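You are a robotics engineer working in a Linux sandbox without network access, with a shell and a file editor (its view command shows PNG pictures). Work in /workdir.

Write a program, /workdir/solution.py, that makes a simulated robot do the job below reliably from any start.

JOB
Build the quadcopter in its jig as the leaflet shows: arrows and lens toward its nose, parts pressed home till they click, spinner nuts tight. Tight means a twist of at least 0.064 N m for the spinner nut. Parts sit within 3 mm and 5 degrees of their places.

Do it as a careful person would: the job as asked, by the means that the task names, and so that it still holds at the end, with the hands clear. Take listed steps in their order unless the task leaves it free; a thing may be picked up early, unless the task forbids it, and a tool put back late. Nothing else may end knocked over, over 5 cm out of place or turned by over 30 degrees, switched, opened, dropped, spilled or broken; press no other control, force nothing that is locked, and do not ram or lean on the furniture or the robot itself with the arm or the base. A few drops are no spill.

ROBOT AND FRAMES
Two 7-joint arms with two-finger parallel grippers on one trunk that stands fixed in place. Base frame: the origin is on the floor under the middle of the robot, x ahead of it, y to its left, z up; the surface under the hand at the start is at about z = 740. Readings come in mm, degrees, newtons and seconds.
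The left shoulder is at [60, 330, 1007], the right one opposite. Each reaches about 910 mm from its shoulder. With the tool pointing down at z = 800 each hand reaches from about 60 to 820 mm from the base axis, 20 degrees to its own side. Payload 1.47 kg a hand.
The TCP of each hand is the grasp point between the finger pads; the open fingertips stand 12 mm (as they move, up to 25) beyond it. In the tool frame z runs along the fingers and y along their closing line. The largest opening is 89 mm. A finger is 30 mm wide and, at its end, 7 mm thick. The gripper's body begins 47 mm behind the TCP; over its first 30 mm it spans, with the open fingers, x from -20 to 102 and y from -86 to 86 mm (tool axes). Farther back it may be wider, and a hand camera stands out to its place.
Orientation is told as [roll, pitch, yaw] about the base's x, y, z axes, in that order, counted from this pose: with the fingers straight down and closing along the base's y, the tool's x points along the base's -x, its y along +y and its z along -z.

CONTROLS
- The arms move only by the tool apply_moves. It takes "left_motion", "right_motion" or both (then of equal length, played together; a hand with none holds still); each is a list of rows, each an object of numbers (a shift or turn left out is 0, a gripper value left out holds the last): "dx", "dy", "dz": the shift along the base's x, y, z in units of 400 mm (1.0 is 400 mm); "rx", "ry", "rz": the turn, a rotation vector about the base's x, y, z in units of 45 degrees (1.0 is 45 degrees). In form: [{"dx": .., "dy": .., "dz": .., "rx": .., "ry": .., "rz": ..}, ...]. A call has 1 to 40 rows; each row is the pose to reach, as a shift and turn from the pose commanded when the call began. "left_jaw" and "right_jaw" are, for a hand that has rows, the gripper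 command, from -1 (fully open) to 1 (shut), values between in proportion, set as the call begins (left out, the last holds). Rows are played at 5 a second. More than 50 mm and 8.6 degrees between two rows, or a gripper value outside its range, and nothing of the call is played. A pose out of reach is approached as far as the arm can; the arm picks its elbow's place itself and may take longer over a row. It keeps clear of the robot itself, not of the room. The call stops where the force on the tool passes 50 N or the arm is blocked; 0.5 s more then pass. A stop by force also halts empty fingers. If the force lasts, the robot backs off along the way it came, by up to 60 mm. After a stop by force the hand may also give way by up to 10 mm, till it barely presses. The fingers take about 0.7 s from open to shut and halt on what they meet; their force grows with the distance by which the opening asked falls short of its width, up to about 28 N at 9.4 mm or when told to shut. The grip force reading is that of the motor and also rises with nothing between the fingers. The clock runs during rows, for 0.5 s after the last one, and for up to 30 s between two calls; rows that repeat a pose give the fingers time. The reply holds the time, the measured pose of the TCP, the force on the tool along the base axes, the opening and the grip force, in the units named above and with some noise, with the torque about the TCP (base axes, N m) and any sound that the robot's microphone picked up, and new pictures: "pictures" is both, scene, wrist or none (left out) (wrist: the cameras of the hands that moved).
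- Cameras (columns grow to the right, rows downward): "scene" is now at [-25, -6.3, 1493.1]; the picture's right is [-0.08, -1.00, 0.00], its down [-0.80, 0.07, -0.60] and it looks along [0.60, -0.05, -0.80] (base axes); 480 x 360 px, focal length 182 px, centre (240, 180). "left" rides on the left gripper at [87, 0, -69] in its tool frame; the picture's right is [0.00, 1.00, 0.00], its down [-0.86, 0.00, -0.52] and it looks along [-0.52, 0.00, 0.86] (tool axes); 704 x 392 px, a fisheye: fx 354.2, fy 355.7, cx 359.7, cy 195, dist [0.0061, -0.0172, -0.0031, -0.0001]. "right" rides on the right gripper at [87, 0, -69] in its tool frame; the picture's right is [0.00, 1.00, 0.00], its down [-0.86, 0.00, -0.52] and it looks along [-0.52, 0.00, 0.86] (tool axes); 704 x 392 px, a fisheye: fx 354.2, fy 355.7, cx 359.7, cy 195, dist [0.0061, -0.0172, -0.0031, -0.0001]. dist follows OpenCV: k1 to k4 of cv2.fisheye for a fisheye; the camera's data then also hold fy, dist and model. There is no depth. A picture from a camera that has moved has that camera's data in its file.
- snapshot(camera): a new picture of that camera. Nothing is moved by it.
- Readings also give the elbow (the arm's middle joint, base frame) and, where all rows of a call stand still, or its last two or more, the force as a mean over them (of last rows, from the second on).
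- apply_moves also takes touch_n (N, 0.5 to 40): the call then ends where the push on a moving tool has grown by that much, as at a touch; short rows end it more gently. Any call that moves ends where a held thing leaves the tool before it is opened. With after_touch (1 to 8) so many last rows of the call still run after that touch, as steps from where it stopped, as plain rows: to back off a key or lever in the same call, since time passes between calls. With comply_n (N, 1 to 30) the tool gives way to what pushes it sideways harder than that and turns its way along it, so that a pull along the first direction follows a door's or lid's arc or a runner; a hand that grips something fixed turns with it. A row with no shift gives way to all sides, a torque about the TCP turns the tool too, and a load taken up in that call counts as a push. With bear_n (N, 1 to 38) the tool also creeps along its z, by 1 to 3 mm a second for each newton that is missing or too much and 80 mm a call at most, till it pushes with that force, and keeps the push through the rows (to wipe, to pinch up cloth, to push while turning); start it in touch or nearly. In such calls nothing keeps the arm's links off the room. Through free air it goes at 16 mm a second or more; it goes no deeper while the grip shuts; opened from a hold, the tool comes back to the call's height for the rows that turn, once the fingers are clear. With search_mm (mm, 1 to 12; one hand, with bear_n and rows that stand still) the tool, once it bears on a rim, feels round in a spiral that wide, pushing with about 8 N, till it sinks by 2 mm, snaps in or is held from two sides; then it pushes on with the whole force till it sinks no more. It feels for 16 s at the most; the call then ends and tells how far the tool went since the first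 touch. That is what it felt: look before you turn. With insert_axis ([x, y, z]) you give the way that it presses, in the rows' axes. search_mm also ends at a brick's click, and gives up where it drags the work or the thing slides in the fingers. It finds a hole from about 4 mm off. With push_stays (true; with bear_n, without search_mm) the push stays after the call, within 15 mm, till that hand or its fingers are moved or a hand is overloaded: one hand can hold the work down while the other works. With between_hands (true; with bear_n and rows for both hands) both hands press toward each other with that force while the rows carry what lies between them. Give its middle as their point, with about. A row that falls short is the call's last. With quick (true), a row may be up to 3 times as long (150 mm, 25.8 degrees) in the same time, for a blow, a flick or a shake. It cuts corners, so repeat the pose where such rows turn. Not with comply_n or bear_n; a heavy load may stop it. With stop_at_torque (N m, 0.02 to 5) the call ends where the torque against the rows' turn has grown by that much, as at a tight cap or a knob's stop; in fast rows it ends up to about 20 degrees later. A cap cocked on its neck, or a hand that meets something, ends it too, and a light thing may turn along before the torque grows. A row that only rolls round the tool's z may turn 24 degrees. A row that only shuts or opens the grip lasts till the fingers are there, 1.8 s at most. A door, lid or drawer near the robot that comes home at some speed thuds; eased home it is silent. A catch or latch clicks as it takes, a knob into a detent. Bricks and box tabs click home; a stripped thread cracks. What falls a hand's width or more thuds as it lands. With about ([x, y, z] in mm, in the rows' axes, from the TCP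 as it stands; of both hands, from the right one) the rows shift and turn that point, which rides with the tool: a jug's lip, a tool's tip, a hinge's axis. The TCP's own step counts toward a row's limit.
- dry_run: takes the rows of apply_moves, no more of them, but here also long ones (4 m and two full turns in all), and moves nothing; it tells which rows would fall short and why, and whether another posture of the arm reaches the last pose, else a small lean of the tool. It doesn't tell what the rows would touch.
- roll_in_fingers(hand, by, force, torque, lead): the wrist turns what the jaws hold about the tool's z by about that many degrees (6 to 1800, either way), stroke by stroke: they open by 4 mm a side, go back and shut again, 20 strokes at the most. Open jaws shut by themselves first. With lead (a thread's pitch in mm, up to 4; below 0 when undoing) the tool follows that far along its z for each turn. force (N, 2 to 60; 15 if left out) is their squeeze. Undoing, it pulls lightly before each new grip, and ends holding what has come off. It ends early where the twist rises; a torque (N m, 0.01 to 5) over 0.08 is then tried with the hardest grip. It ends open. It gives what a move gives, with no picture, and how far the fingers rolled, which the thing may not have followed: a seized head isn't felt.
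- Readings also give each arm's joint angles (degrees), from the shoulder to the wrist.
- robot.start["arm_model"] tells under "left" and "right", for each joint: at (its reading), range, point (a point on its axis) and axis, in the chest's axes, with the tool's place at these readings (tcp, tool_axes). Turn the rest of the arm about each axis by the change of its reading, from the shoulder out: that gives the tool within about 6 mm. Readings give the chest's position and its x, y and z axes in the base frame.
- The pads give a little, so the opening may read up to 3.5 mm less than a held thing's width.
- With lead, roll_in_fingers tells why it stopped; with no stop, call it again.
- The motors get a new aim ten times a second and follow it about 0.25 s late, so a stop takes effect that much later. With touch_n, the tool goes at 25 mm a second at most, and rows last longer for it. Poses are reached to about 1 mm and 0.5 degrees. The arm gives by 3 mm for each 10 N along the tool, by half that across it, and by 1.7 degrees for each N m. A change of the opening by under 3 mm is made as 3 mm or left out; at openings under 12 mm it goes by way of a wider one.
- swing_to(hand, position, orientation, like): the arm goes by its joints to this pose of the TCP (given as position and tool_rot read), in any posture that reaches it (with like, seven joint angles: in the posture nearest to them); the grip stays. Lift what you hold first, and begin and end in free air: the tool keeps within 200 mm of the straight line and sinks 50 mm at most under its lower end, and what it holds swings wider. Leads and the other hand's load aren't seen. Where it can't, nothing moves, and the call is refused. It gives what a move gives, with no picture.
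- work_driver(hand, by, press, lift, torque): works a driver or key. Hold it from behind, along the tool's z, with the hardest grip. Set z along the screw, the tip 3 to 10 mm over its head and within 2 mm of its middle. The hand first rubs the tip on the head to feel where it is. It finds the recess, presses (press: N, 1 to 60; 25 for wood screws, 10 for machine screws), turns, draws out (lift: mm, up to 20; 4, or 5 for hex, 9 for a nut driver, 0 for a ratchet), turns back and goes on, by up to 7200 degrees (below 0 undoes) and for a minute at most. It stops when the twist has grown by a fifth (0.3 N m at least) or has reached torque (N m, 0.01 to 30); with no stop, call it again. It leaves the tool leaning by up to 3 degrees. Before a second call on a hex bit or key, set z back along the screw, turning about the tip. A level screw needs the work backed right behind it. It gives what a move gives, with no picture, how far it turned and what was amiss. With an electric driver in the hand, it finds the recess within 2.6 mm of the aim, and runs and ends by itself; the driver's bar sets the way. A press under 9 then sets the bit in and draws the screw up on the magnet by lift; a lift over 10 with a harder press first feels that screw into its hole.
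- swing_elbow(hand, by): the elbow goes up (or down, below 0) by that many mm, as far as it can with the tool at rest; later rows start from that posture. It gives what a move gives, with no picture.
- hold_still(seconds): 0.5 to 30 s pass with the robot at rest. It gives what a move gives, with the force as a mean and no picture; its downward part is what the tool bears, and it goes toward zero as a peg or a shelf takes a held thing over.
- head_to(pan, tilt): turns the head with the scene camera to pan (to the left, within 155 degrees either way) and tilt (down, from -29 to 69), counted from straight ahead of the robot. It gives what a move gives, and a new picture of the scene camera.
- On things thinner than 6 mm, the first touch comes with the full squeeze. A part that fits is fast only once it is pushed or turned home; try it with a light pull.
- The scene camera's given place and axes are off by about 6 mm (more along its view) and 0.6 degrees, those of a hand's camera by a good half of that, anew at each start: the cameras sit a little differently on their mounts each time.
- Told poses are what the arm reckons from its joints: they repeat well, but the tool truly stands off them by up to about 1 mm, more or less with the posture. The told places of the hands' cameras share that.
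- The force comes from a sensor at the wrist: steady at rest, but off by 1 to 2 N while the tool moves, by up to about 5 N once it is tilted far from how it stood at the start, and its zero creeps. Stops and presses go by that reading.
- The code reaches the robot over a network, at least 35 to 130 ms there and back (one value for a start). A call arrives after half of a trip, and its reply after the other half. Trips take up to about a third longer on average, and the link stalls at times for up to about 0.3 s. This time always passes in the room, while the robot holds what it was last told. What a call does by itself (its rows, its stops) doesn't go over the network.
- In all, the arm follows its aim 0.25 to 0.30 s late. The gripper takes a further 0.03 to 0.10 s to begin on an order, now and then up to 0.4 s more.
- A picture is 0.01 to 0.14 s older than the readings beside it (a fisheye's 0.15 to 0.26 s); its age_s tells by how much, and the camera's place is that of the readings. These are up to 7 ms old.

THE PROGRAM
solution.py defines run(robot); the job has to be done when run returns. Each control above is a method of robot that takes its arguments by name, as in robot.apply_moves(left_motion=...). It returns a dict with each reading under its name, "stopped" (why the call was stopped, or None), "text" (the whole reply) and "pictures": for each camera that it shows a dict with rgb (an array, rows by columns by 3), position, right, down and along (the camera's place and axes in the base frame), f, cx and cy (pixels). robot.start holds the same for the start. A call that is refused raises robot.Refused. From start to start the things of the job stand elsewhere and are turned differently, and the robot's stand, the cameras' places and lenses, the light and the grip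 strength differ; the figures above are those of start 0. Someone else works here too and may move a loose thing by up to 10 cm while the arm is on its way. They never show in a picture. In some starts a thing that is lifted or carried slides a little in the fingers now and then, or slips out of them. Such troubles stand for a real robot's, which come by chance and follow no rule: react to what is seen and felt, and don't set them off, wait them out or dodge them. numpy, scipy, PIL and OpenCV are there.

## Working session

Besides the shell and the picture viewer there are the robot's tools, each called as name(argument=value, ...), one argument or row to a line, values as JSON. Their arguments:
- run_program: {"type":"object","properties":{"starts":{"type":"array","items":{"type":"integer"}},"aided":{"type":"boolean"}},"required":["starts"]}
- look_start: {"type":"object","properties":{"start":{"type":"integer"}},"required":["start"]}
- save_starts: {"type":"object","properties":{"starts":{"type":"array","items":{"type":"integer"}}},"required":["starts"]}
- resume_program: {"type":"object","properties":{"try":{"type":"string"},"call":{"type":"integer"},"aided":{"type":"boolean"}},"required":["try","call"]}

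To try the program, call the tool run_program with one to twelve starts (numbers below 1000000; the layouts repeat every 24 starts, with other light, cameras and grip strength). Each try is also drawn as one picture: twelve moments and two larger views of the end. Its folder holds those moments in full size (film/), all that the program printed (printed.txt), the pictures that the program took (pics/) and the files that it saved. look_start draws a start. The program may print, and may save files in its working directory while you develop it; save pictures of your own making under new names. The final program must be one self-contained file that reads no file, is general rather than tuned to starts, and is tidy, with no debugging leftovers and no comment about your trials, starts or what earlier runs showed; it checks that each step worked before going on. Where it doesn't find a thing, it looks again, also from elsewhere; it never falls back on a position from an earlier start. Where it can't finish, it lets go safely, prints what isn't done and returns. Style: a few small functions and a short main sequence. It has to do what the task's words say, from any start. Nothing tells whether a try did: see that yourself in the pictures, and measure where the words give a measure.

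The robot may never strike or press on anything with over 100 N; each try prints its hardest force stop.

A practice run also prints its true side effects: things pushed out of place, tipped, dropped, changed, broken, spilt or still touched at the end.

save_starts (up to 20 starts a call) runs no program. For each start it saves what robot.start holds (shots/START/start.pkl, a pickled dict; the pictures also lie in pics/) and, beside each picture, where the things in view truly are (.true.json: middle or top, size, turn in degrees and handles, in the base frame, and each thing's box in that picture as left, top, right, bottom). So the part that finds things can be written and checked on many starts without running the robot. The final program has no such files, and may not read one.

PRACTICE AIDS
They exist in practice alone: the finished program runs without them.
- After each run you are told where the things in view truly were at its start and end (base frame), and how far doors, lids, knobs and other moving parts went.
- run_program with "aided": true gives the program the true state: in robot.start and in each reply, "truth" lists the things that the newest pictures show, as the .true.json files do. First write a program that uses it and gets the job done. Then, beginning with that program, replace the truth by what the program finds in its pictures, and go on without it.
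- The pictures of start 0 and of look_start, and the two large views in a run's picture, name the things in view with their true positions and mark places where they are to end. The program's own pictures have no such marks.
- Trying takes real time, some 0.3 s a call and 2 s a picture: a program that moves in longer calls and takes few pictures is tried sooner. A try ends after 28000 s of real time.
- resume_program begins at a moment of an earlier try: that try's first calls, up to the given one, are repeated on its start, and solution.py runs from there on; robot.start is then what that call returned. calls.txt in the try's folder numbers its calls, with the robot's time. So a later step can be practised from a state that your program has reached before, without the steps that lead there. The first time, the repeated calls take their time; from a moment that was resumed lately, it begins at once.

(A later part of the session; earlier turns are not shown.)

```bash
cd /workdir; wc -l src/*.py; cat src/10_geometry.py src/20_shapes.py src/25_parts.py
```

```text
   94 src/10_geometry.py
  114 src/20_shapes.py
  121 src/25_parts.py
  202 src/30_arm.py
  271 src/40_vision.py
  119 src/50_bench.py
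  172 src/60_plan.py
  203 src/70_work.py
  220 src/80_build.py
 1516 total
"""Builds the quadcopter in its jig, step by step as its leaflet shows.

Parts are found by fitting their shapes to the pictures of the hand cameras. Each one is picked up,
set down and taken again until it is upright and within reach, then fitted, pressed home and checked.
Lengths are in mm and angles in degrees. A pose is a 4 x 4 matrix.
"""
from collections import namedtuple
from copy import copy
from functools import cache, cached_property
from itertools import chain, pairwise, product

import cv2
import numpy as np
from scipy import ndimage
from scipy.spatial import ConvexHull, cKDTree
from scipy.spatial.transform import Rotation

TABLE = 740.0
UP = np.array([0.0, 0.0, 1.0])
LEVEL = np.eye(4)


# ---------------------------------------------------------------- poses

def dot(u, v):
    return (u * v).sum(-1, keepdims=True)


def unit(v):
    return v / (np.sqrt(dot(v, v)) + 1e-12)


def shift(x=0.0, y=0.0, z=0.0):
    pose = np.eye(4)
    pose[:3, 3] = x, y, z
    return pose


def turn(x=0.0, y=0.0, z=0.0):
    """The pose that turns by this rotation vector."""
    pose = np.eye(4)
    pose[:3, :3] = cv2.Rodrigues(np.radians([x, y, z]))[0]
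    return pose


def raised(pose, by):
    return shift(z=by) @ pose


def inverse(pose):
    return np.linalg.inv(pose)


def carry(pose, points):
    return np.asarray(points) @ pose[:3, :3].T + pose[:3, 3]


def turn_between(a, b):
    """The rotation vector, in base axes, that takes pose a to pose b."""
    return Rotation.from_matrix(b[:3, :3] @ a[:3, :3].T).as_rotvec(degrees=True)


def angle(u, v):
    return np.degrees(np.arccos(np.clip(unit(u) @ unit(v), -1, 1)))


def distance(a, b):
    return np.linalg.norm(a[:3, 3] - b[:3, 3])


def twist(a, b):
    return np.linalg.norm(turn_between(a, b))


def lean(poses):
    """How far tools lean from pointing straight down."""
    return np.degrees(np.arccos(np.clip(-poses[..., 2, 2], -1, 1)))


def heading(v):
    return np.degrees(np.arctan2(v[1], v[0]))


DOWN = turn(y=180)


def pose_of(position, orientation):
    pose = shift(*position)
    pose[:3, :3] = Rotation.from_euler("xyz", orientation, degrees=True).as_matrix()
    return pose @ DOWN


def orientation_of(pose):
    return Rotation.from_matrix((pose @ DOWN)[:3, :3]).as_euler("xyz", degrees=True)


# ---------------------------------------------------------------- shapes

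def box(x, y, z):
    """The corners of a box. Each argument is a span, or a size that is centred on zero."""
    return np.array(list(product(*[(-s / 2, s / 2) if np.isscalar(s) else s for s in (x, y, z)])), float)


def lathe(*profile, x=0.0, y=0.0, sides=24):
    """The corners of a round body, from pairs of radius and height."""
    around = np.arange(sides) * 2 * np.pi / sides
    return np.array([(x + r * np.cos(a), y + r * np.sin(a), z) for r, z in profile for a in around])


def rod(radius, z0, z1, **where):
    return lathe((radius, z0), (radius, z1), **where)


def film(z):
    """The span of a mark that is painted on a face at this height."""
    return z - 0.2, z + 0.2


def along(a, b, pitch):
    n = max(1, round(np.linalg.norm(b - a) / pitch))
    return a + (b - a) * ((np.arange(n) + 0.5) / n)[:, None]


class Solid:
    """A convex body of one colour. One without a colour only hides things and stands in the way."""

    def __init__(self, colour, corners):
        self.colour, self.hull = colour, ConvexHull(corners)
        self.corners = corners[self.hull.vertices]
        self.planes = np.unique(self.hull.equations.round(6), axis=0)
        self.middle = (corners.min(0) + corners.max(0)) / 2
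        self.radius = np.linalg.norm(corners - self.middle, axis=1).max()
        self.painted = self.hull.volume < 0.21 * self.hull.area

    def edges(self, pitch):
        """Points along the edges, each with its tangent, the normals of its two faces and the way inward."""
        hull = self.hull
        for i, (corners, others) in enumerate(zip(hull.simplices, hull.neighbors)):
            for k, j in enumerate(others):
                n, m = hull.equations[i, :3], hull.equations[j, :3]
                if j > i and n @ m < 0.9999:
                    a, b = hull.points[np.delete(corners, k)]
                    if np.linalg.norm(b - a) > 0.5:
                        yield from ((p, unit(b - a), n, m, unit(self.middle - p)) for p in along(a, b, pitch))

    def skin(self, pitch):
        """Points spread evenly over the surface, each with its normal."""
        a, b, c = self.hull.points[self.hull.simplices].transpose(1, 0, 2)
        area = np.cumsum(np.linalg.norm(np.cross(b - a, c - a), axis=1) / 2)
        k = np.arange(max(8, int(area[-1] / pitch ** 2))) + 0.5
        face = np.searchsorted(area, k / len(k) * area[-1])
        u, v = np.sqrt(k * 0.7549 % 1)[:, None], (k * 0.5698 % 1)[:, None]
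        return np.stack([a[face] * (1 - u) + b[face] * u * (1 - v) + c[face] * u * v, self.hull.equations[face, :3]], 1)

    def hides(self, eye, points):
        """Which of the points lie behind or within this body, seen from the eye."""
        ray, to = points - eye, self.middle - eye
        hidden = (ray @ to) ** 2 > (to @ to - self.radius ** 2) * (ray * ray).sum(1)
        if hidden.any():
            rate = ray[hidden] @ self.planes[:, :3].T + 1e-9
            cut = -(self.planes[:, :3] @ eye + self.planes[:, 3] + 0.1) / rate
            hidden[hidden] = np.where(rate < 0, cut, 0).max(1) < np.where(rate > 0, np.minimum(cut, 1), 1).min(1)
        return hidden

    def depth(self, points):
        """How far within this body the points lie; below zero outside it."""
        return -(points @ self.planes[:, :3].T + self.planes[:, 3]).max(1)


class Shape:
    """A set of convex bodies, sampled to be compared with pictures and with the gripper."""

    def __init__(self, *bodies, pitch=1.5):
        self.solids = [Solid(*body) for body in bodies]
        self.corners = np.vstack([solid.corners for solid in self.solids])
        self.middle = (self.corners.min(0) + self.corners.max(0)) / 2
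        self.radius = np.linalg.norm(self.corners - self.middle, axis=1).max()
        self.edges, self.edge_colours, self.painted = self.bare([np.array(list(s.edges(pitch))) for s in self.solids])
        self.skin, self.skin_colours, self.marks = self.bare([solid.skin(1.5 * pitch) for solid in self.solids])
        self.surface = np.vstack([self.edges[:, 0], self.skin[:, 0]])

    def bare(self, samples):
        """Those samples of the bodies that no other body covers, with their colours and whether they are paint."""
        owner = np.repeat(np.arange(len(samples)), [len(rows) for rows in samples])
        rows = np.concatenate(samples)
        bare = np.all([(owner == k) | (solid.depth(rows[:, 0]) < 0.01) for k, solid in enumerate(self.solids)], 0)
        colours = np.array([COLOURS.index(solid.colour) if solid.colour else -1 for solid in self.solids])
        return rows[bare], colours[owner[bare]], np.array([solid.painted for solid in self.solids])[owner[bare]]

    def hides(self, eye, points):
        return np.any([solid.hides(eye, points) for solid in self.solids], 0)

    def outline(self, eye):
        """The edges that show from the eye: points, tangents, ways inward, colours, and whether the colour ends."""
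        points, tangents, n, m, inward = self.edges.transpose(1, 0, 2)
        sight = unit(eye - points)
        a, b, sharp = dot(sight, n)[:, 0], dot(sight, m)[:, 0], dot(n, m) < 0.6
        shows = ((a * b < 0) | (sharp[:, 0] & (a > 0.15) & (b > 0.15))) & (self.edge_colours >= 0)
        shows[shows] = ~self.hides(eye, points[shows])
        tangents = np.where(sharp, tangents, unit(np.cross(n + m, sight)))
        return [rows[shows] for rows in (points, tangents, inward, self.edge_colours, (a * b < 0) | self.painted)]

    def faces(self, eye):
        """The points of the skin that show from the eye, their colours, and whether they belong to a mark."""
        points, normals = self.skin.transpose(1, 0, 2)
        shows = (dot(unit(eye - points), normals)[:, 0] > 0.3) & (self.skin_colours >= 0)
        shows[shows] = ~self.hides(eye, points[shows])
        return points[shows], self.skin_colours[shows], self.marks[shows]


# ---------------------------------------------------------------- the kit

# Hue, its tolerance and the least saturation, in a picture that is balanced on the table's colour.
HUES = {"red": (3, 9, 0.22), "orange": (22, 8, 0.25), "yellow": (47, 12, 0.14), "green": (130, 20, 0.12),
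        "teal": (187, 14, 0.1), "blue": (221, 14, 0.14), "purple": (258, 16, 0.1), "pink": (318, 24, 0.1),
        "wood": (30, 22, 0.05)}
COLOURS = [*HUES, "black", "grey", "white", "silver", "ribbed"]
QUARTERS = list(product((1, -1), (1, -1)))


def arrow(x, z, size=1.0):
    head = np.array([(x + size * a, size * b, c) for a, b in ((13, 0), (4.5, 7), (4.5, -7)) for c in film(z)])
    return ("white", head), ("white", box((x - 3.5 * size, x + 4.5 * size), 5.6 * size, film(z)))


def board(colour):
    holes = [("black", rod(2.1, *film(z), x=15.25 * i, y=15.25 * j, sides=10)) for i, j in QUARTERS for z in (0, 8)]
    return Shape((colour, box(39.7, 39.7, (0, 8))), *arrow(0.4, 8), *holes)


def propeller(colour, pitch):
    oval = lathe(*[(np.sin(a), np.cos(a)) for a in np.linspace(0.2, np.pi - 0.2, 9)], sides=8)[:, ::-1] * (21, 6.8, 0.9)
    blades = [(colour, carry(turn(z=side) @ shift(24.2, 0, 4) @ turn(x=pitch), oval)) for side in (0, 180)]
    return Shape((colour, rod(6.5, 0, 8)), *[(None, rod(2.8, *film(z), sides=10)) for z in (0, 8)], *blades)


def frame_bodies():
    yield "grey", box(127, 50, (23, 28))
    for x, size, colour in ((50, (24, 24), "orange"), (-50, (27, 23), "grey")):
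        yield colour, box((x - size[0] / 2, x + size[0] / 2), size[1], (27.5, 33))
        yield None, box((x - size[0] / 2 + 2, x + size[0] / 2 - 2), size[1] - 4, film(33))
    for i, j in QUARTERS:
        yield "grey", carry(shift(20 * i, 18 * j) @ turn(z=heading((46 * i, 56 * j))), box((0, 62), 13, (23, 27.8)))
        yield "orange" if i > 0 else "grey", rod(15.7, 23, 34, x=66 * i, y=74 * j)
        yield None, rod(12.3, *film(34), x=66 * i, y=74 * j)
        yield "red", rod(3.5, 27.5, 53.5, x=32 * i, y=20 * j, sides=12)
        yield None, rod(2, 53, 61, x=32 * i, y=20 * j, sides=6)
        yield None, rod(1.6, 27.5, 50.5, x=15.25 * i, y=15.25 * j, sides=6)


FRAME = Shape(*frame_bodies(), pitch=2.5)
JIG = Shape((None, box(176, 192, (0, 10))), pitch=3)
RACK = Shape(("wood", box(260, 80, (0, 6))), (None, rod(8.5, 5, 17, x=-109, y=-20, sides=12)),
             *[(None, rod(r, 5, z, x=x, sides=8)) for x in (109, 59, 9, -41) for r, z in ((4.5, 16), (2, 21))],
             pitch=2.5)
MOTOR = Shape(("blue", rod(11.9, 7.5, 18.1)), ("black", rod(11.7, 0, 6.7)), (None, rod(11.2, 6, 20)),
              ("silver", rod(2.3, 19.5, 36, sides=12)))
RECEIVER = Shape(("purple", box(21.6, 17.5, (0, 17.8))), ("white", box(4.5, 9, film(17.8))))
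CAMERA = Shape(("white", box(18.8, 18.8, (0, 20.8))), ("black", carry(shift(z=12.5) @ turn(y=90), rod(6, 9, 17.5))))
DECK = Shape(("orange", box(134, 50, (0, 5))), *arrow(56, 5, 0.75),
             *[("black", rod(2.6, *film(z), x=12 + 32 * i, y=20 * j, sides=10)) for i, j in QUARTERS for z in (0, 5)],
             (None, box((-13, 50), 33, (4.5, 9.3))), (None, rod(13.7, 4.5, 9.4, x=-30, sides=12)),
             (None, rod(7, 4.5, 11, x=-55.5, sides=12)), pitch=2.5)
ANTENNA = Shape(("red", lathe((2.8, 40), (8, 44), (8, 56), (6, 58))), ("black", rod(2, 15.5, 41, sides=12)),
                ("yellow", rod(4.9, 0, 15.8)))
PUCK = Shape(("grey", rod(11, 0, 15.7)), ("wood", rod(7.2, *film(15.7))))
BATTERY = Shape(("yellow", box(57.5, 27.6, (0, 21.6))),
                *[("black", box(x, 27.2, film(21.6))) for x in ((-28.5, -23.4), (23.4, 28.5))], pitch=2)
NUT = Shape(("ribbed", rod(7.8, 0, 11.5)), ("black", rod(2.5, *film(0), sides=10)),
            ("silver", lathe(*[(7 * np.cos(a), 11.3 + 7.7 * np.sin(a)) for a in np.linspace(0, 1.35, 5)], sides=16)),
            pitch=1.2)

UPRIGHT, LYING, ON_SIDE, OVER = LEVEL, turn(y=90), turn(x=90), turn(y=180)
ONE_WAY, TWO_WAYS, ROUND = [LEVEL], [LEVEL, turn(z=180)], [turn(z=a) for a in range(0, 360, 10)]

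# shape: the first body of it is the one to look for. twins: the turns that leave it the same.
# pinches: the ways to grip it, each as the closing axis and the box between the pads.
# entry: how far above its seat it meets the seat's rim or pins. clicks: whether a catch holds it there.
# supplied: the ways in which it may be laid out, each as a tilt and the height of what it lies on.
# tumbled: other tilts in which it may come to rest. rocking: tilts and heights from which it falls upright.
Kind = namedtuple("Kind", "name shape twins pinches entry clicks supplied tumbled rocking",
                  defaults=(True, [(UPRIGHT, 0)], [OVER, LYING, ON_SIDE], []))
BOARD_PINCHES = [("y", box(30, 39.7, (1, 7))), ("x", box(39.7, 30, (1, 7)))]
PROPELLER_PINCHES = [("y", box(0, 13, (1, 7))), ("z", box(7, 7, (0, 8))),
                     ("y", box((22, 26), 13, (2.3, 5.7))), ("z", box((26, 30), 8, (2, 6)))]
ON_RACK = [(UPRIGHT, 6), (UPRIGHT, 16), (ON_SIDE, 6), (UPRIGHT, 0)]
ROCKING = [(turn(y=a), 0) for a in (14, -14, 22, -22)]
TOPPLING = [(turn(x=a), 12) for a in (40, -40)]
KINDS = {kind.name: kind for kind in (
    Kind("motor", MOTOR, ROUND, [("y", box(0, 24, (1, 18))), ("z", box(2, 2, (0, 36)))], 6,
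         supplied=[(LYING, 0)], tumbled=[UPRIGHT], rocking=ROCKING),
    Kind("speed controller", board("red"), ONE_WAY, BOARD_PINCHES, 19.5, clicks=False),
    Kind("flight controller", board("teal"), ONE_WAY, BOARD_PINCHES, 11.5),
    Kind("receiver", RECEIVER, TWO_WAYS,
         [("y", box(18, 17.5, (2, 16))), ("x", box(21.6, 14, (2, 16))), ("z", box(18, 14, (0, 17.8)))], 5),
    Kind("camera", CAMERA, ONE_WAY,
         [("y", box(16, 18.8, (2, 19))), ("z", box(16, 16, (0, 20.8))), ("x", box((-9.4, 17.5), 6, (9.5, 15.5)))], 5,
         tumbled=[OVER, turn(y=-90), ON_SIDE, turn(x=-90)]),
    Kind("deck", DECK, ONE_WAY, [("y", box(30, 50, (0.5, 4.5)))], 7.5, supplied=[(UPRIGHT, 10)], tumbled=[UPRIGHT]),
    Kind("antenna", ANTENNA, ROUND, [("y", box(0, 16, (44, 56))), ("z", box(4, 4, (0, 58)))], 6,
         supplied=[(turn(y=86), 0)], tumbled=[]),
    Kind("puck", PUCK, ROUND, [("y", box(0, 22, (2, 14))), ("z", box(14, 14, (0, 15.7)))], 4.4,
         tumbled=[OVER, LYING], rocking=ROCKING),
    Kind("battery", BATTERY, TWO_WAYS,
         [("y", box(40, 27.6, (2, 20))), ("x", box(57.5, 22, (2, 20))), ("z", box(40, 22, (0, 21.6)))], 4.3,
         tumbled=[OVER, ON_SIDE]),
    *[Kind(f"{colour} propeller", propeller(colour, pitch), TWO_WAYS, PROPELLER_PINCHES, 16, clicks=False,
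           supplied=ON_RACK, tumbled=[ON_SIDE], rocking=TOPPLING) for colour, pitch in (("pink", -15), ("green", 15))],
    Kind("nut", NUT, ROUND, [("y", box(0, 15.6, (1, 11))), ("z", box(2, 2, (0, 19)))], 8, clicks=False,
         supplied=[(LYING, 0)], tumbled=[UPRIGHT], rocking=ROCKING),
)}

# The steps of the leaflet: for each, its parts with their seats in the frame's axes, whose x points to the nose.
ARM_ENDS = [(66 * i, 74 * j) for i, j in QUARTERS]
LEAFLET = [
    [("motor", shift(x, y, 28)) for x, y in ARM_ENDS],
    [("speed controller", shift(0, 0, 31))],
    [("flight controller", shift(0, 0, 39))],
    [("receiver", shift(-50, 0, 28))],
    [("camera", shift(50, 0, 28))],
    [("deck", shift(-12, 0, 53.5))],
    [("antenna", shift(-67.5, 0, 58.5))],
    [("puck", shift(-42, 0, 58.5))],
    [("battery", shift(6, 0, 58.5))],
    [("pink propeller" if x * y > 0 else "green propeller", shift(x, y, 48) @ turn(z=heading((x, y)) + 90))
     for x, y in ARM_ENDS],
    [("nut", shift(x, y, 56)) for x, y in ARM_ENDS],
]
SEATS = list(chain(*LEAFLET))
```

```bash
cd /workdir; cat src/30_arm.py src/40_vision.py
```

```text
# ---------------------------------------------------------------- arms

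SHOULDERS = {"left": np.array([60.0, 330.0, 1007.0]), "right": np.array([60.0, -330.0, 1007.0])}
UPPER_ARM, FOREARM, WRIST = (52.5, 293.0), (77.5, 342.5), (76.0, 246.8)
FULL_OPENING, STANDOFF = 89.0, 50
OUTWARD = turn(z=180) @ DOWN


class Setback(Exception):
    """A step did not work; the message says how."""


def joint_angles(side, poses):
    """The joint angles for tool poses, with the elbow straight up, and how much reach is left over."""
    x, z, target = poses[..., :3, 0], poses[..., :3, 2], poses[..., :3, 3] - SHOULDERS[side]
    upper, lower = np.hypot(*UPPER_ARM), np.hypot(*FOREARM)
    forearm = unit(target)
    for _ in range(12):
        across = unit(forearm - dot(forearm, z) * z)
        wrist = target - WRIST[1] * z - WRIST[0] * across
        span = np.sqrt(dot(wrist, wrist))
        pan, slope = np.arctan2(wrist[..., 1:2], wrist[..., :1]), np.arccos(wrist[..., 2:] / span)
        bends = [np.arccos(np.clip((a * a + span * span - b * b) / (2 * a * span), -1, 1))
                 for a, b in ((upper, lower), (lower, upper))]
        first, second = slope - bends[0] - np.arctan2(*UPPER_ARM), slope + bends[1] + np.arctan2(*FOREARM)
        forearm = np.concatenate([np.sin(second) * np.cos(pan), np.sin(second) * np.sin(pan), np.cos(second)], -1)
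    level = np.concatenate([-np.sin(pan), np.cos(pan), 0 * pan], -1)
    hinge, hand = unit(np.cross(forearm, z)), -1 if side == "left" else 1
    swivel = np.arctan2(dot(np.cross(level, hinge), forearm), dot(level, hinge))
    roll = np.arctan2(dot(np.cross(across, x), z), dot(across, x))
    angles = [hand * pan, first, 0 * pan, second - first, hand * swivel, np.arccos(dot(forearm, z)), hand * roll]
    return np.degrees(np.concatenate(angles, -1)), upper + lower - span[..., 0]


def strain(side, poses):
    """How near tool poses take the arm to its limits: 0 at ease, and infinite where they are out of reach."""
    angles, spare = joint_angles(side, poses)
    wrist = abs(angles[..., 4::2]).max(-1)
    nearness = np.clip([(30 - spare) / 24, (spare - 340) / 60, (40 - angles[..., 5]) / 28, (wrist - 90) / 72], 0, None)
    return np.where(nearness.max(0) < 1, (nearness ** 2).sum(0), np.inf)


def tool_pose(side, angles):
    """The tool pose for joint angles with the elbow straight up."""
    pan, first, _, bend, swivel, wrist, roll = angles * (np.array([-1, 1, 1, 1, -1, 1, -1]) if side == "left" else 1)
    elbow = shift(*SHOULDERS[side]) @ turn(z=pan) @ turn(y=first) @ shift(UPPER_ARM[0], 0, UPPER_ARM[1])
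    forearm = elbow @ turn(y=bend) @ shift(-FOREARM[0], 0, FOREARM[1]) @ turn(z=swivel)
    return forearm @ turn(y=wrist) @ shift(-WRIST[0], 0, WRIST[1]) @ turn(z=roll + 180)


def facing(side, point, tilt, roll):
    """The tool pose at a point that leans this far away from the shoulder and is rolled this far."""
    return shift(*point) @ turn(z=heading(point - SHOULDERS[side])) @ turn(y=-tilt) @ turn(z=roll) @ OUTWARD


def steps(a, b, pace):
    """Poses on the straight way from a to b, a row apart."""
    way, spin = b[:3, 3] - a[:3, 3], turn_between(a, b)
    n = int(max(distance(a, b) / pace, twist(a, b) / 8)) + 1
    return [shift(*a[:3, 3] + way * k / n) @ turn(*spin * k / n) @ shift(*-a[:3, 3]) @ a for k in range(1, n + 1)]


def fingertips(opening):
    """How far the fingertips stand beyond the TCP at this opening."""
    return np.sqrt(55 ** 2 - ((opening - 18) / 2) ** 2) - 29.7


def camera_pose(picture):
    pose = shift(*picture["position"])
    pose[:3, :3] = Rotation.from_matrix(np.column_stack([picture[axis] for axis in ("right", "down", "along")])).as_matrix()
    return pose


def gripper_boxes(opening, shut=None):
    """Spans in tool axes of the boxes that hold the fingers, as they shut to a width, their links, body and camera."""
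    shut = opening if shut is None else shut
    tip, inner, pad = max(fingertips(opening), fingertips(shut)), shut / 2, opening / 2
    finger = [(15.3, inner, pad + 7, tip - 17, tip), (15.3, inner, pad + 12.5, tip - 62, tip - 17),
              (17, min(inner + 5, 15), max(pad + 31, 52), -50, tip - 42)]
    pair = [((-x, x), sorted((side * y0, side * y1)), (z0, z1)) for x, y0, y1, z0, z1 in finger for side in (1, -1)]
    return pair + [((-38, 38), (-58, 58), (-260, -47)), ((0, 104), (-42, 42), (-125, -55))]


class Hand:
    """One arm with its gripper and camera."""

    def __init__(self, robot, side):
        self.robot, self.side = robot, side
        self.aim, self.mount, self.cast, self.load = LEVEL, LEVEL, None, None
        self.note(robot.start)
        self.lens = inverse(self.pose) @ camera_pose(robot.start["pictures"][side])
        self.home = shift(*SHOULDERS[side]) @ shift(290) @ OUTWARD

    def note(self, reply):
        read = lambda name: np.array(reply[f"{self.side}_{name}"])
        self.pose = pose_of(read("position"), read("tool_rot"))
        self.opening, self.force, self.moment = float(read("grip_width")), read("ft_force"), read("moment")
        self.reply, self.stopped, self.text = reply, reply["stopped"], reply["text"]
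        if self.stopped or distance(self.pose, self.aim) > 3 or twist(self.pose, self.aim) > 2:
            self.aim = self.pose

    @property
    def holding(self):
        return self.load is not None and self.opening > max(self.load - 3.5, 0.5)

    @property
    def dropped(self):
        return self.load is not None and not self.holding

    def insist(self):
        if self.dropped:
            raise Setback("it slipped out of the fingers")
        if self.stopped:
            raise Setback(f"the {self.side} arm was stopped: {self.stopped}")

    def play(self, poses, opening=None, **options):
        """One call of apply_moves through these poses."""
        rows = [np.r_[(pose[:3, 3] - self.aim[:3, 3]) / 400, turn_between(self.aim, pose) / 45] for pose in poses]
        options[self.side + "_motion"] = [dict(zip(("dx", "dy", "dz", "rx", "ry", "rz"), row.tolist())) for row in rows]
        if opening is not None:
            options[self.side + "_jaw"] = float(np.clip(1 - 2 * opening / FULL_OPENING, -1, 1))
        reply = self.robot.apply_moves(**options)
        self.aim = poses[-1]
        self.note(reply)

    def move(self, *goals, pace=40, rest=0, **options):
        """Moves through free air, by straight ways between the goals."""
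        poses = [pose for a, b in zip((self.aim, *goals), goals) for pose in steps(a, b, pace)] + [goals[-1]] * rest
        for first in range(0, len(poses), 40):
            self.play(poses[first:first + 40], **options)
            self.insist()

    def swing(self, goal, angles=None):
        """Goes to the goal by the joints, into the posture with the elbow straight up."""
        angles = joint_angles(self.side, goal)[0] if angles is None else angles
        try:
            reply = self.robot.swing_to(hand=self.side, position=goal[:3, 3].tolist(),
                                        orientation=orientation_of(goal).tolist(), like=angles.tolist())
        except self.robot.Refused:
            return self.move(goal)
        self.aim = goal
        self.note(reply)
        self.insist()

    def settle(self, goal):
        """Comes to rest at the goal, as exactly as the readings allow."""
        self.move(goal, pace=15, rest=2)
        for _ in range(3):
            miss = goal[:3, 3] - self.pose[:3, 3]
            if np.linalg.norm(miss) < 0.3:
                return
            self.move(shift(*miss) @ self.aim, rest=1)
        if distance(goal, self.pose) > 1.5:
            raise Setback(f"the {self.side} arm falls short of its aim")

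    def grip(self, opening):
        self.load = None
        self.play([self.aim] * 3, opening=opening)

    def close_on(self, width):
        """Shuts the fingers, and tells whether they hold something this wide."""
        self.play([self.aim] * 5, opening=0)
        self.load = width
        return self.holding and self.opening < width + 2

    def withdraw(self, opening=None):
        """Opens the fingers this far, and draws them back along their length."""
        if opening:
            self.grip(opening)
        self.move(self.aim @ shift(z=-STANDOFF), pace=15)

    def feel(self, way, force=4):
        """Moves this way until the tool touches something, and tells whether it did."""
        self.play(steps(self.aim, shift(*way) @ self.aim, max(2, np.linalg.norm(way) / 39)), touch_n=force)
        return bool(self.stopped)

    def press(self, force, **options):
        """Bears straight down, giving way sideways, then eases off; tells whether something clicked."""
        heard = ""
        for push in (dict(bear_n=force, **options or dict(comply_n=2)), dict(bear_n=1, comply_n=1)):
            self.play([self.aim] * 8, insert_axis=[0, 0, -1], **push)
            heard += self.text.partition("heard")[2]
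        self.aim = self.pose
        return "snap" in heard or "click" in heard

    def screw(self, torque, lead):
        """Turns what lies between the fingers clockwise, and tells whether the twist rose to the torque."""
        for _ in range(5):
            self.note(self.robot.roll_in_fingers(hand=self.side, by=720, force=15, torque=torque, lead=lead))
            self.aim = self.pose
            if self.stopped:
                return "torque asked" in self.stopped
        return False

    def picture(self):
        self.play([self.aim] * 2, pictures="wrist")
        return self.reply["pictures"][self.side]

    def look(self):
        return View(self, self.picture(), self.opening)


# ---------------------------------------------------------------- pictures

EDGE_MAPS = len(COLOURS)
BEARINGS = 12
CHROMA = np.float32([[1, 0], [-0.5, 0.866], [-0.5, -0.866]])
WARM = np.float32([0.8, 0.6])


def ramp(value, low, high):
    return np.clip((value - low) / (high - low), 0, 1)


def blur(image, sigma):
    return cv2.GaussianBlur(image, (0, 0), sigma)


def disc(size):
    return cv2.getStructuringElement(cv2.MORPH_ELLIPSE, (size, size))


def tint_of(rgb):
    """Colour without brightness, as two values whose angle is the hue."""
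    return rgb @ CHROMA / (rgb.sum(-1, keepdims=True) + 6)


def slopes(image):
    return [cv2.Sobel(image, cv2.CV_32F, *order, scale=1 / 8) for order in ((1, 0), (0, 1))]


def table_colour(rgb, cast):
    """For each pixel, the colour that the bare table has around it."""
    small = cv2.resize(rgb, None, fx=0.25, fy=0.25, interpolation=cv2.INTER_AREA)
    tint, steep = tint_of(small / cast), np.hypot(*slopes(np.log(small.sum(2) + 20)))
    plain = np.exp(-dot(tint, tint) / 0.05 ** 2 - (steep[..., None] / 0.06) ** 2) * (small.sum(2, keepdims=True) > 120)
    layers = np.dstack([small * plain, plain]).astype(np.float32)
    layers = blur(layers, 4) + 0.1 * blur(layers, 14) + 1e-3 * np.float32([*cast * np.median(small), 1])
    return cv2.resize(layers[..., :3] / layers[..., 3:], rgb.shape[1::-1])


def colour_maps(rgb):
    """How well each pixel matches each of the colours; the picture is given as a multiple of the table's."""
    tint, level = tint_of(blur(rgb, 0.7) * 120), rgb.mean(2)
    saturation, hue = cv2.cartToPolar(tint[..., 0], tint[..., 1], angleInDegrees=True)
    for middle, tolerance, least in HUES.values():
        match = ramp(abs((hue - middle + 180) % 360 - 180), 1.6 * tolerance, 0.6 * tolerance)
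        yield match * ramp(saturation, 0.5 * least, 1.2 * least) * ramp(level, 0.08, 0.2)
    cool = -tint @ WARM
    neutral = ramp(saturation, 0.24, 0.16) * ramp(abs(tint @ (WARM[::-1] * (1, -1))), 0.07, 0.035)
    yield ramp(level, 0.55, 0.35) * ramp(saturation * level, 0.11, 0.06)
    yield neutral * ramp(cool, 0.01, 0.06)
    yield neutral * ramp(cool + 0.12 * np.maximum(level - 1, 0), 0, 0.05) * ramp(level, 0.4, 0.55)
    yield from [neutral * ramp(cool + 0.08 * abs(level - 0.9), 0, 0.04) * ramp(level, 0.3, 0.5)] * 2


def edge_maps(rgb):
    """How strong an edge each pixel has, for each bearing of its normal."""
    gx, gy = slopes(np.dstack([np.log(rgb.mean(2) + 15), 2.5 * tint_of(blur(rgb, 0.7) + 8)]))
    xx, xy, yy = (blur(dot(a, b)[..., 0], 0.8) for a, b in ((gx, gx), (gx, gy), (gy, gy)))
    for a in np.arange(BEARINGS) * 2 * np.pi / BEARINGS:
        energy = np.maximum((xx - yy) * float(np.cos(a)) + 2 * xy * float(np.sin(a)) - 0.5 * (xx + yy), 0) * 2
        yield np.sqrt(energy) / (np.sqrt(xx + yy) + 0.035)


class View:
    """A picture of a hand camera, with the means to compare it with shapes."""

    def __init__(self, hand, picture, opening):
        self.hand, self.picture, self.opening = hand, picture, opening
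        self.told = camera_pose(picture)
        self.size = np.array(picture["rgb"].shape[1::-1])
        self.rgb = blur(picture["rgb"].astype(np.float32), 0.65)
        self.clear = np.zeros(self.size[::-1], np.uint8)
        cv2.circle(self.clear, (int(picture["cx"]), int(picture["cy"])), 345, 1, -1)
        self.clear[[0, -1]] = 0
        fingers = [box(*spans) for spans in gripper_boxes(opening)[:-2]]
        self.clear = self.masked([(self.told @ inverse(hand.lens), corners) for corners in fingers])

    @property
    def camera(self):
        return self.told @ self.hand.mount

    @cached_property
    def maps(self):
        layers = chain(colour_maps(self.rgb / table_colour(self.rgb, self.hand.cast)), edge_maps(self.rgb))
        return np.array([(255 * layer).astype(np.uint8) for layer in layers]) * self.clear

    @cached_property
    def plain(self):
        """The pixels that are smooth and of the table's colour."""
        tint = tint_of(blur(self.rgb, 1.2) / self.hand.cast)
        return (dot(tint, tint)[..., 0] < 0.09 ** 2) & (tint @ WARM > -0.035) & (self.maps[EDGE_MAPS:].max(0) < 110)

    def masked(self, bodies):
        """The mask of usable pixels, less those that show these bodies, each given as a pose and its corners."""
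        mask = self.clear.copy()
        for pose, corners in bodies:
            cv2.fillConvexPoly(mask, cv2.convexHull(self.pixels(pose, corners).round().astype(np.int32)), 0)
        return np.minimum(self.clear, cv2.erode(mask | (1 - self.clear), np.ones((5, 5), np.uint8)))

    def without(self, things):
        """This view, blind where it shows one of the things."""
        view = copy(self)
        view.clear = self.masked([(thing.pose, solid.corners) for thing in things for solid in thing.shape.solids])
        view.maps, view.plain = self.maps * view.clear, self.plain
        return view

    def bare(self):
        """The pixels that belong to a wide stretch of bare table."""
        stretches = ndimage.label(cv2.erode(self.plain * self.clear, disc(9)))[0]
        wide = (np.bincount(stretches.ravel())[stretches] > 6000) & (stretches > 0)
        return cv2.dilate(wide.astype(np.uint8), disc(11))

    def pixels(self, pose, points):
        """Where the points of a thing at this pose lie in the picture."""
        lens = self.picture
        x, y, z = np.moveaxis(carry(inverse(self.camera) @ pose, points), -1, 0)
        off = np.hypot(x, y) + 1e-9
        a = np.minimum(np.arctan2(off, z), 1.4)
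        scale = a * np.polyval([*lens["dist"][::-1], 1], a * a) / off
        return np.stack([lens["cx"] + lens["f"] * scale * x, lens["cy"] + lens["fy"] * scale * y], -1)

    def eye(self, pose):
        return (inverse(pose) @ self.camera)[:3, 3]

    def range_to(self, points):
        return np.linalg.norm(points - self.camera[:3, 3], axis=-1)

    def sample(self, layers, pixels, index=()):
        u, v = np.moveaxis(np.clip(pixels + 0.5, 0, self.size - 1).astype(int), -1, 0)
        return layers[(*index, v, u)]

    def shows(self, pose, points):
        return self.sample(self.clear, self.pixels(pose, points)) > 0

    def outline(self, shape, pose):
        """The edges to expect: points, pixels, outward normals, colours, and whether the colour ends there."""
        rows = shape.outline(self.eye(pose))
        shown = self.shows(pose, rows[0])
        points, tangents, inward, colours, ends = (column[shown] for column in rows)
        pixels = self.pixels(pose, points)
        normals = unit(self.pixels(pose, points + 0.1 * tangents) - pixels)[:, ::-1] * (1, -1)
        normals *= np.where(dot(normals, self.pixels(pose, points + 0.1 * inward) - pixels) > 0, -1, 1)
        return points, pixels, normals, colours, ends

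    def template(self, shape, pose):
        """What to expect of a shape here: pixels, the map to read at each and its weight; and the share that shows."""
        _, pixels, normals, colours, ends = self.outline(shape, pose)
        points, paint, marks = shape.faces(self.eye(pose))
        shown = self.shows(pose, points)
        if shown.sum() < 5 or ends.sum() < 5:
            return np.zeros((0, 2)), np.zeros(0, int), np.zeros(0), 0
        skin, paint, marks = self.pixels(pose, points[shown]), paint[shown], marks[shown]
        share = np.bincount(paint)[paint] ** -0.5
        rows = [(pixels, edge_map(normals), (1 + ends) / (1 + ends).sum() / 2), (skin, paint, share / share.sum() / 2),
                (pixels[ends] + 3.5 * normals[ends], colours[ends], np.full(ends.sum(), -0.3 / ends.sum()))]
        ground = paint == COLOURS.index(shape.solids[0].colour)
        for mark in (marks & (paint == colour) for colour in set(paint[marks]) if ground.any()):
            rows += [(skin[some], paint[ground][:1].repeat(some.sum()), np.full(some.sum(), weight / some.sum()))
                     for some, weight in ((ground, 0.2), (mark, -0.2))]
        ribs = skin[paint == COLOURS.index("ribbed")]
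        if len(ribs):
            axis = np.diff(self.pixels(pose, [(0, 0, 0), (0, 0, 1)]), axis=0).repeat(len(ribs), 0)
            rows += [(ribs, edge_map(normal), np.full(len(ribs), weight / len(skin)))
                     for normal, weight in ((axis[:, ::-1] * (1, -1), 0.4), (axis, -0.4))]
        return *(np.concatenate(column) for column in zip(*rows)), shown.mean()

    def edges(self, shape, pose, reach):
        """For points of the outline, the likeliest edge within reach: points, pixels found, normals and weights."""
        points, pixels, normals, colours, ends = self.outline(shape, pose)
        if len(points) < 8:
            return points, pixels, normals, np.zeros(len(points))
        offsets = np.arange(-2 * reach - 2, 2 * reach + 2.1, 0.5)
        line = pixels[:, None] + normals[:, None] * offsets[:, None]
        strip = sum(cv2.remap(self.rgb, np.float32(line + normals[:, None, ::-1] * (side, -side)), None,
                              cv2.INTER_CUBIC, borderMode=cv2.BORDER_REPLICATE) for side in (-1.3, 0, 1.3)) / 3
        step = np.linalg.norm((strip[:, 2:] - strip[:, :-2]) @ np.c_[np.full(3, 0.33), 0.8 * CHROMA], axis=2)
        step /= strip.mean((1, 2))[:, None] + 15
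        before, here, after, line, offsets = step[:, :-2], step[:, 1:-1], step[:, 2:], line[:, 2:-2], offsets[2:-2]
        inner, outer = (self.sample(self.maps, line + side * normals[:, None], [colours[:, None]]) / 255 for side in (-2.2, 2.2))
        merit = (here >= before) * (here > after) * here / (here + 0.05) * (0.25 + 0.75 * inner)
        merit *= np.where(ends[:, None], 1 - 0.6 * outer, 0.2 + 0.5 * outer) * self.sample(self.clear, line)
        best = np.arange(len(points)), (merit * np.exp(-(offsets / reach) ** 2 / 2)).argmax(1)
        finer = 0.25 * np.clip((before - after) / (before - 2 * here + after - 1e-6), -1, 1)[best]
        spacing = min(1, 150 / self.range_to(carry(pose, shape.middle)))
        return points, line[best] + normals * finer[:, None], normals, merit[best] * spacing


def edge_map(normals):
    return EDGE_MAPS + np.round(np.arctan2(normals[:, 1], normals[:, 0]) * BEARINGS / np.pi).astype(int) % BEARINGS


def nearest(views, point, count=3):
    """The views that show this point best."""
    merit = lambda view: view.shows(LEVEL, point + box(20, 20, 10)).mean() / view.range_to(point)
    return [view for view in sorted(views, key=merit, reverse=True)[:count] if merit(view)]


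# ---------------------------------------------------------------- fitting shapes to pictures

ON_TABLE = (6, 6, 1e-3, 1e-3, 1e-3, 12)
ANYHOW = (6, 6, 3, 6, 6, 12)


def likeness(views, shape, pose, offsets=np.zeros((1, 3))):
    """How well the views agree with the shape at this pose, for each offset of it: about 0 to 1."""
    middle = carry(pose, shape.middle)
    total, weight, closest = np.zeros(len(offsets)), 0, min([view.range_to(middle) for view in views], default=1)
    for view in views:
        pixels, layers, weights, share = view.template(shape, pose)
        share *= (closest / view.range_to(middle)) ** 2
        moved = view.pixels(LEVEL, middle + offsets) - view.pixels(LEVEL, middle)
        total += share * (view.sample(view.maps, pixels + moved[:, None], [layers]) @ weights) / 255
        weight += share
    return total / max(weight, 0.3)


def scan(views, shape, poses, reach, axes=np.eye(3)[:2]):
    """For each pose, the best place for the shape within reach along two axes: (likeness, pose), best first."""
    line = np.linspace(-reach, reach, 2 * int(min(8, np.ceil(reach / 1.2))) + 1)
    offsets = np.array(list(product(line, line))) @ axes
    scores = [likeness(views, shape, pose, offsets) for pose in poses]
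    return ranked((score.max(), shift(*offsets[score.argmax()]) @ pose) for score, pose in zip(scores, poses))


def ranked(fits):
    return sorted(fits, key=lambda fit: -fit[0])


def adjust(views, shape, place, spread, reaches=(4, 2.5, 1.5, 1, 1), starts=None):
    """The values for which place(values) best lays the shape's outline on edges; each stays within about its spread."""
    spread = np.array(spread, float)
    values = np.zeros(len(spread))
    for reach in reaches:
        found = [view.edges(shape, pose, reach) for view, pose in zip(views, starts or [place(values)] * len(views))]
        starts, weights = None, np.concatenate([rows[3] for rows in found])

        def misses(trial):
            pose = place(trial)
            return np.concatenate([dot(view.pixels(pose, points) - pixels, normals)[:, 0]
                                   for view, (points, pixels, normals, _) in zip(views, found)])

        miss = misses(values)
        slope = np.column_stack([(misses(values + 1e-3 * step) - miss) / 1e-3 for step in np.diag(spread)])
        change = np.zeros(len(spread))
        for width in (4 * reach, reach, 0.6 * reach, 0.6 * reach):
            trust = weights / (1 + ((miss + slope @ change) / width) ** 2) / max(1, reach) ** 2
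            change = -np.linalg.solve(slope.T * trust @ slope + np.eye(len(spread)), slope.T * trust @ miss + values / spread)
        values = values + change * spread
    return values


def nudge(pose, pivot, values, axes=LEVEL):
    """The pose shifted by the first three values and turned about a point of its own by the last three, in these axes."""
    about, basis = carry(pose, pivot), axes[:3, :3]
    return shift(*about + basis @ values[:3]) @ turn(*basis @ values[3:6]) @ shift(*-about) @ pose


def refine(views, shape, pose, spread=ON_TABLE, axes=LEVEL):
    place = lambda values: nudge(pose, shape.middle, values, axes)
    return place(adjust(views, shape, place, spread))


def best_fit(views, shape, poses, reach, spread=ON_TABLE):
    """The pose near one of these that agrees best with the views, as (likeness, pose)."""
    fits = []
    for _, rough in scan(views, shape, poses, reach)[:3] if views else []:
        near = scan(views, shape, [nudge(rough, shape.middle, (0, 0, 0, 0, 0, a)) for a in (-4, 0, 4)], 2.4)[0][1]
        fits += [(likeness(views, shape, pose)[0], pose) for pose in [refine(views, shape, near, spread)]]
    return ranked(fits + [(0, poses[0])])[0]
```

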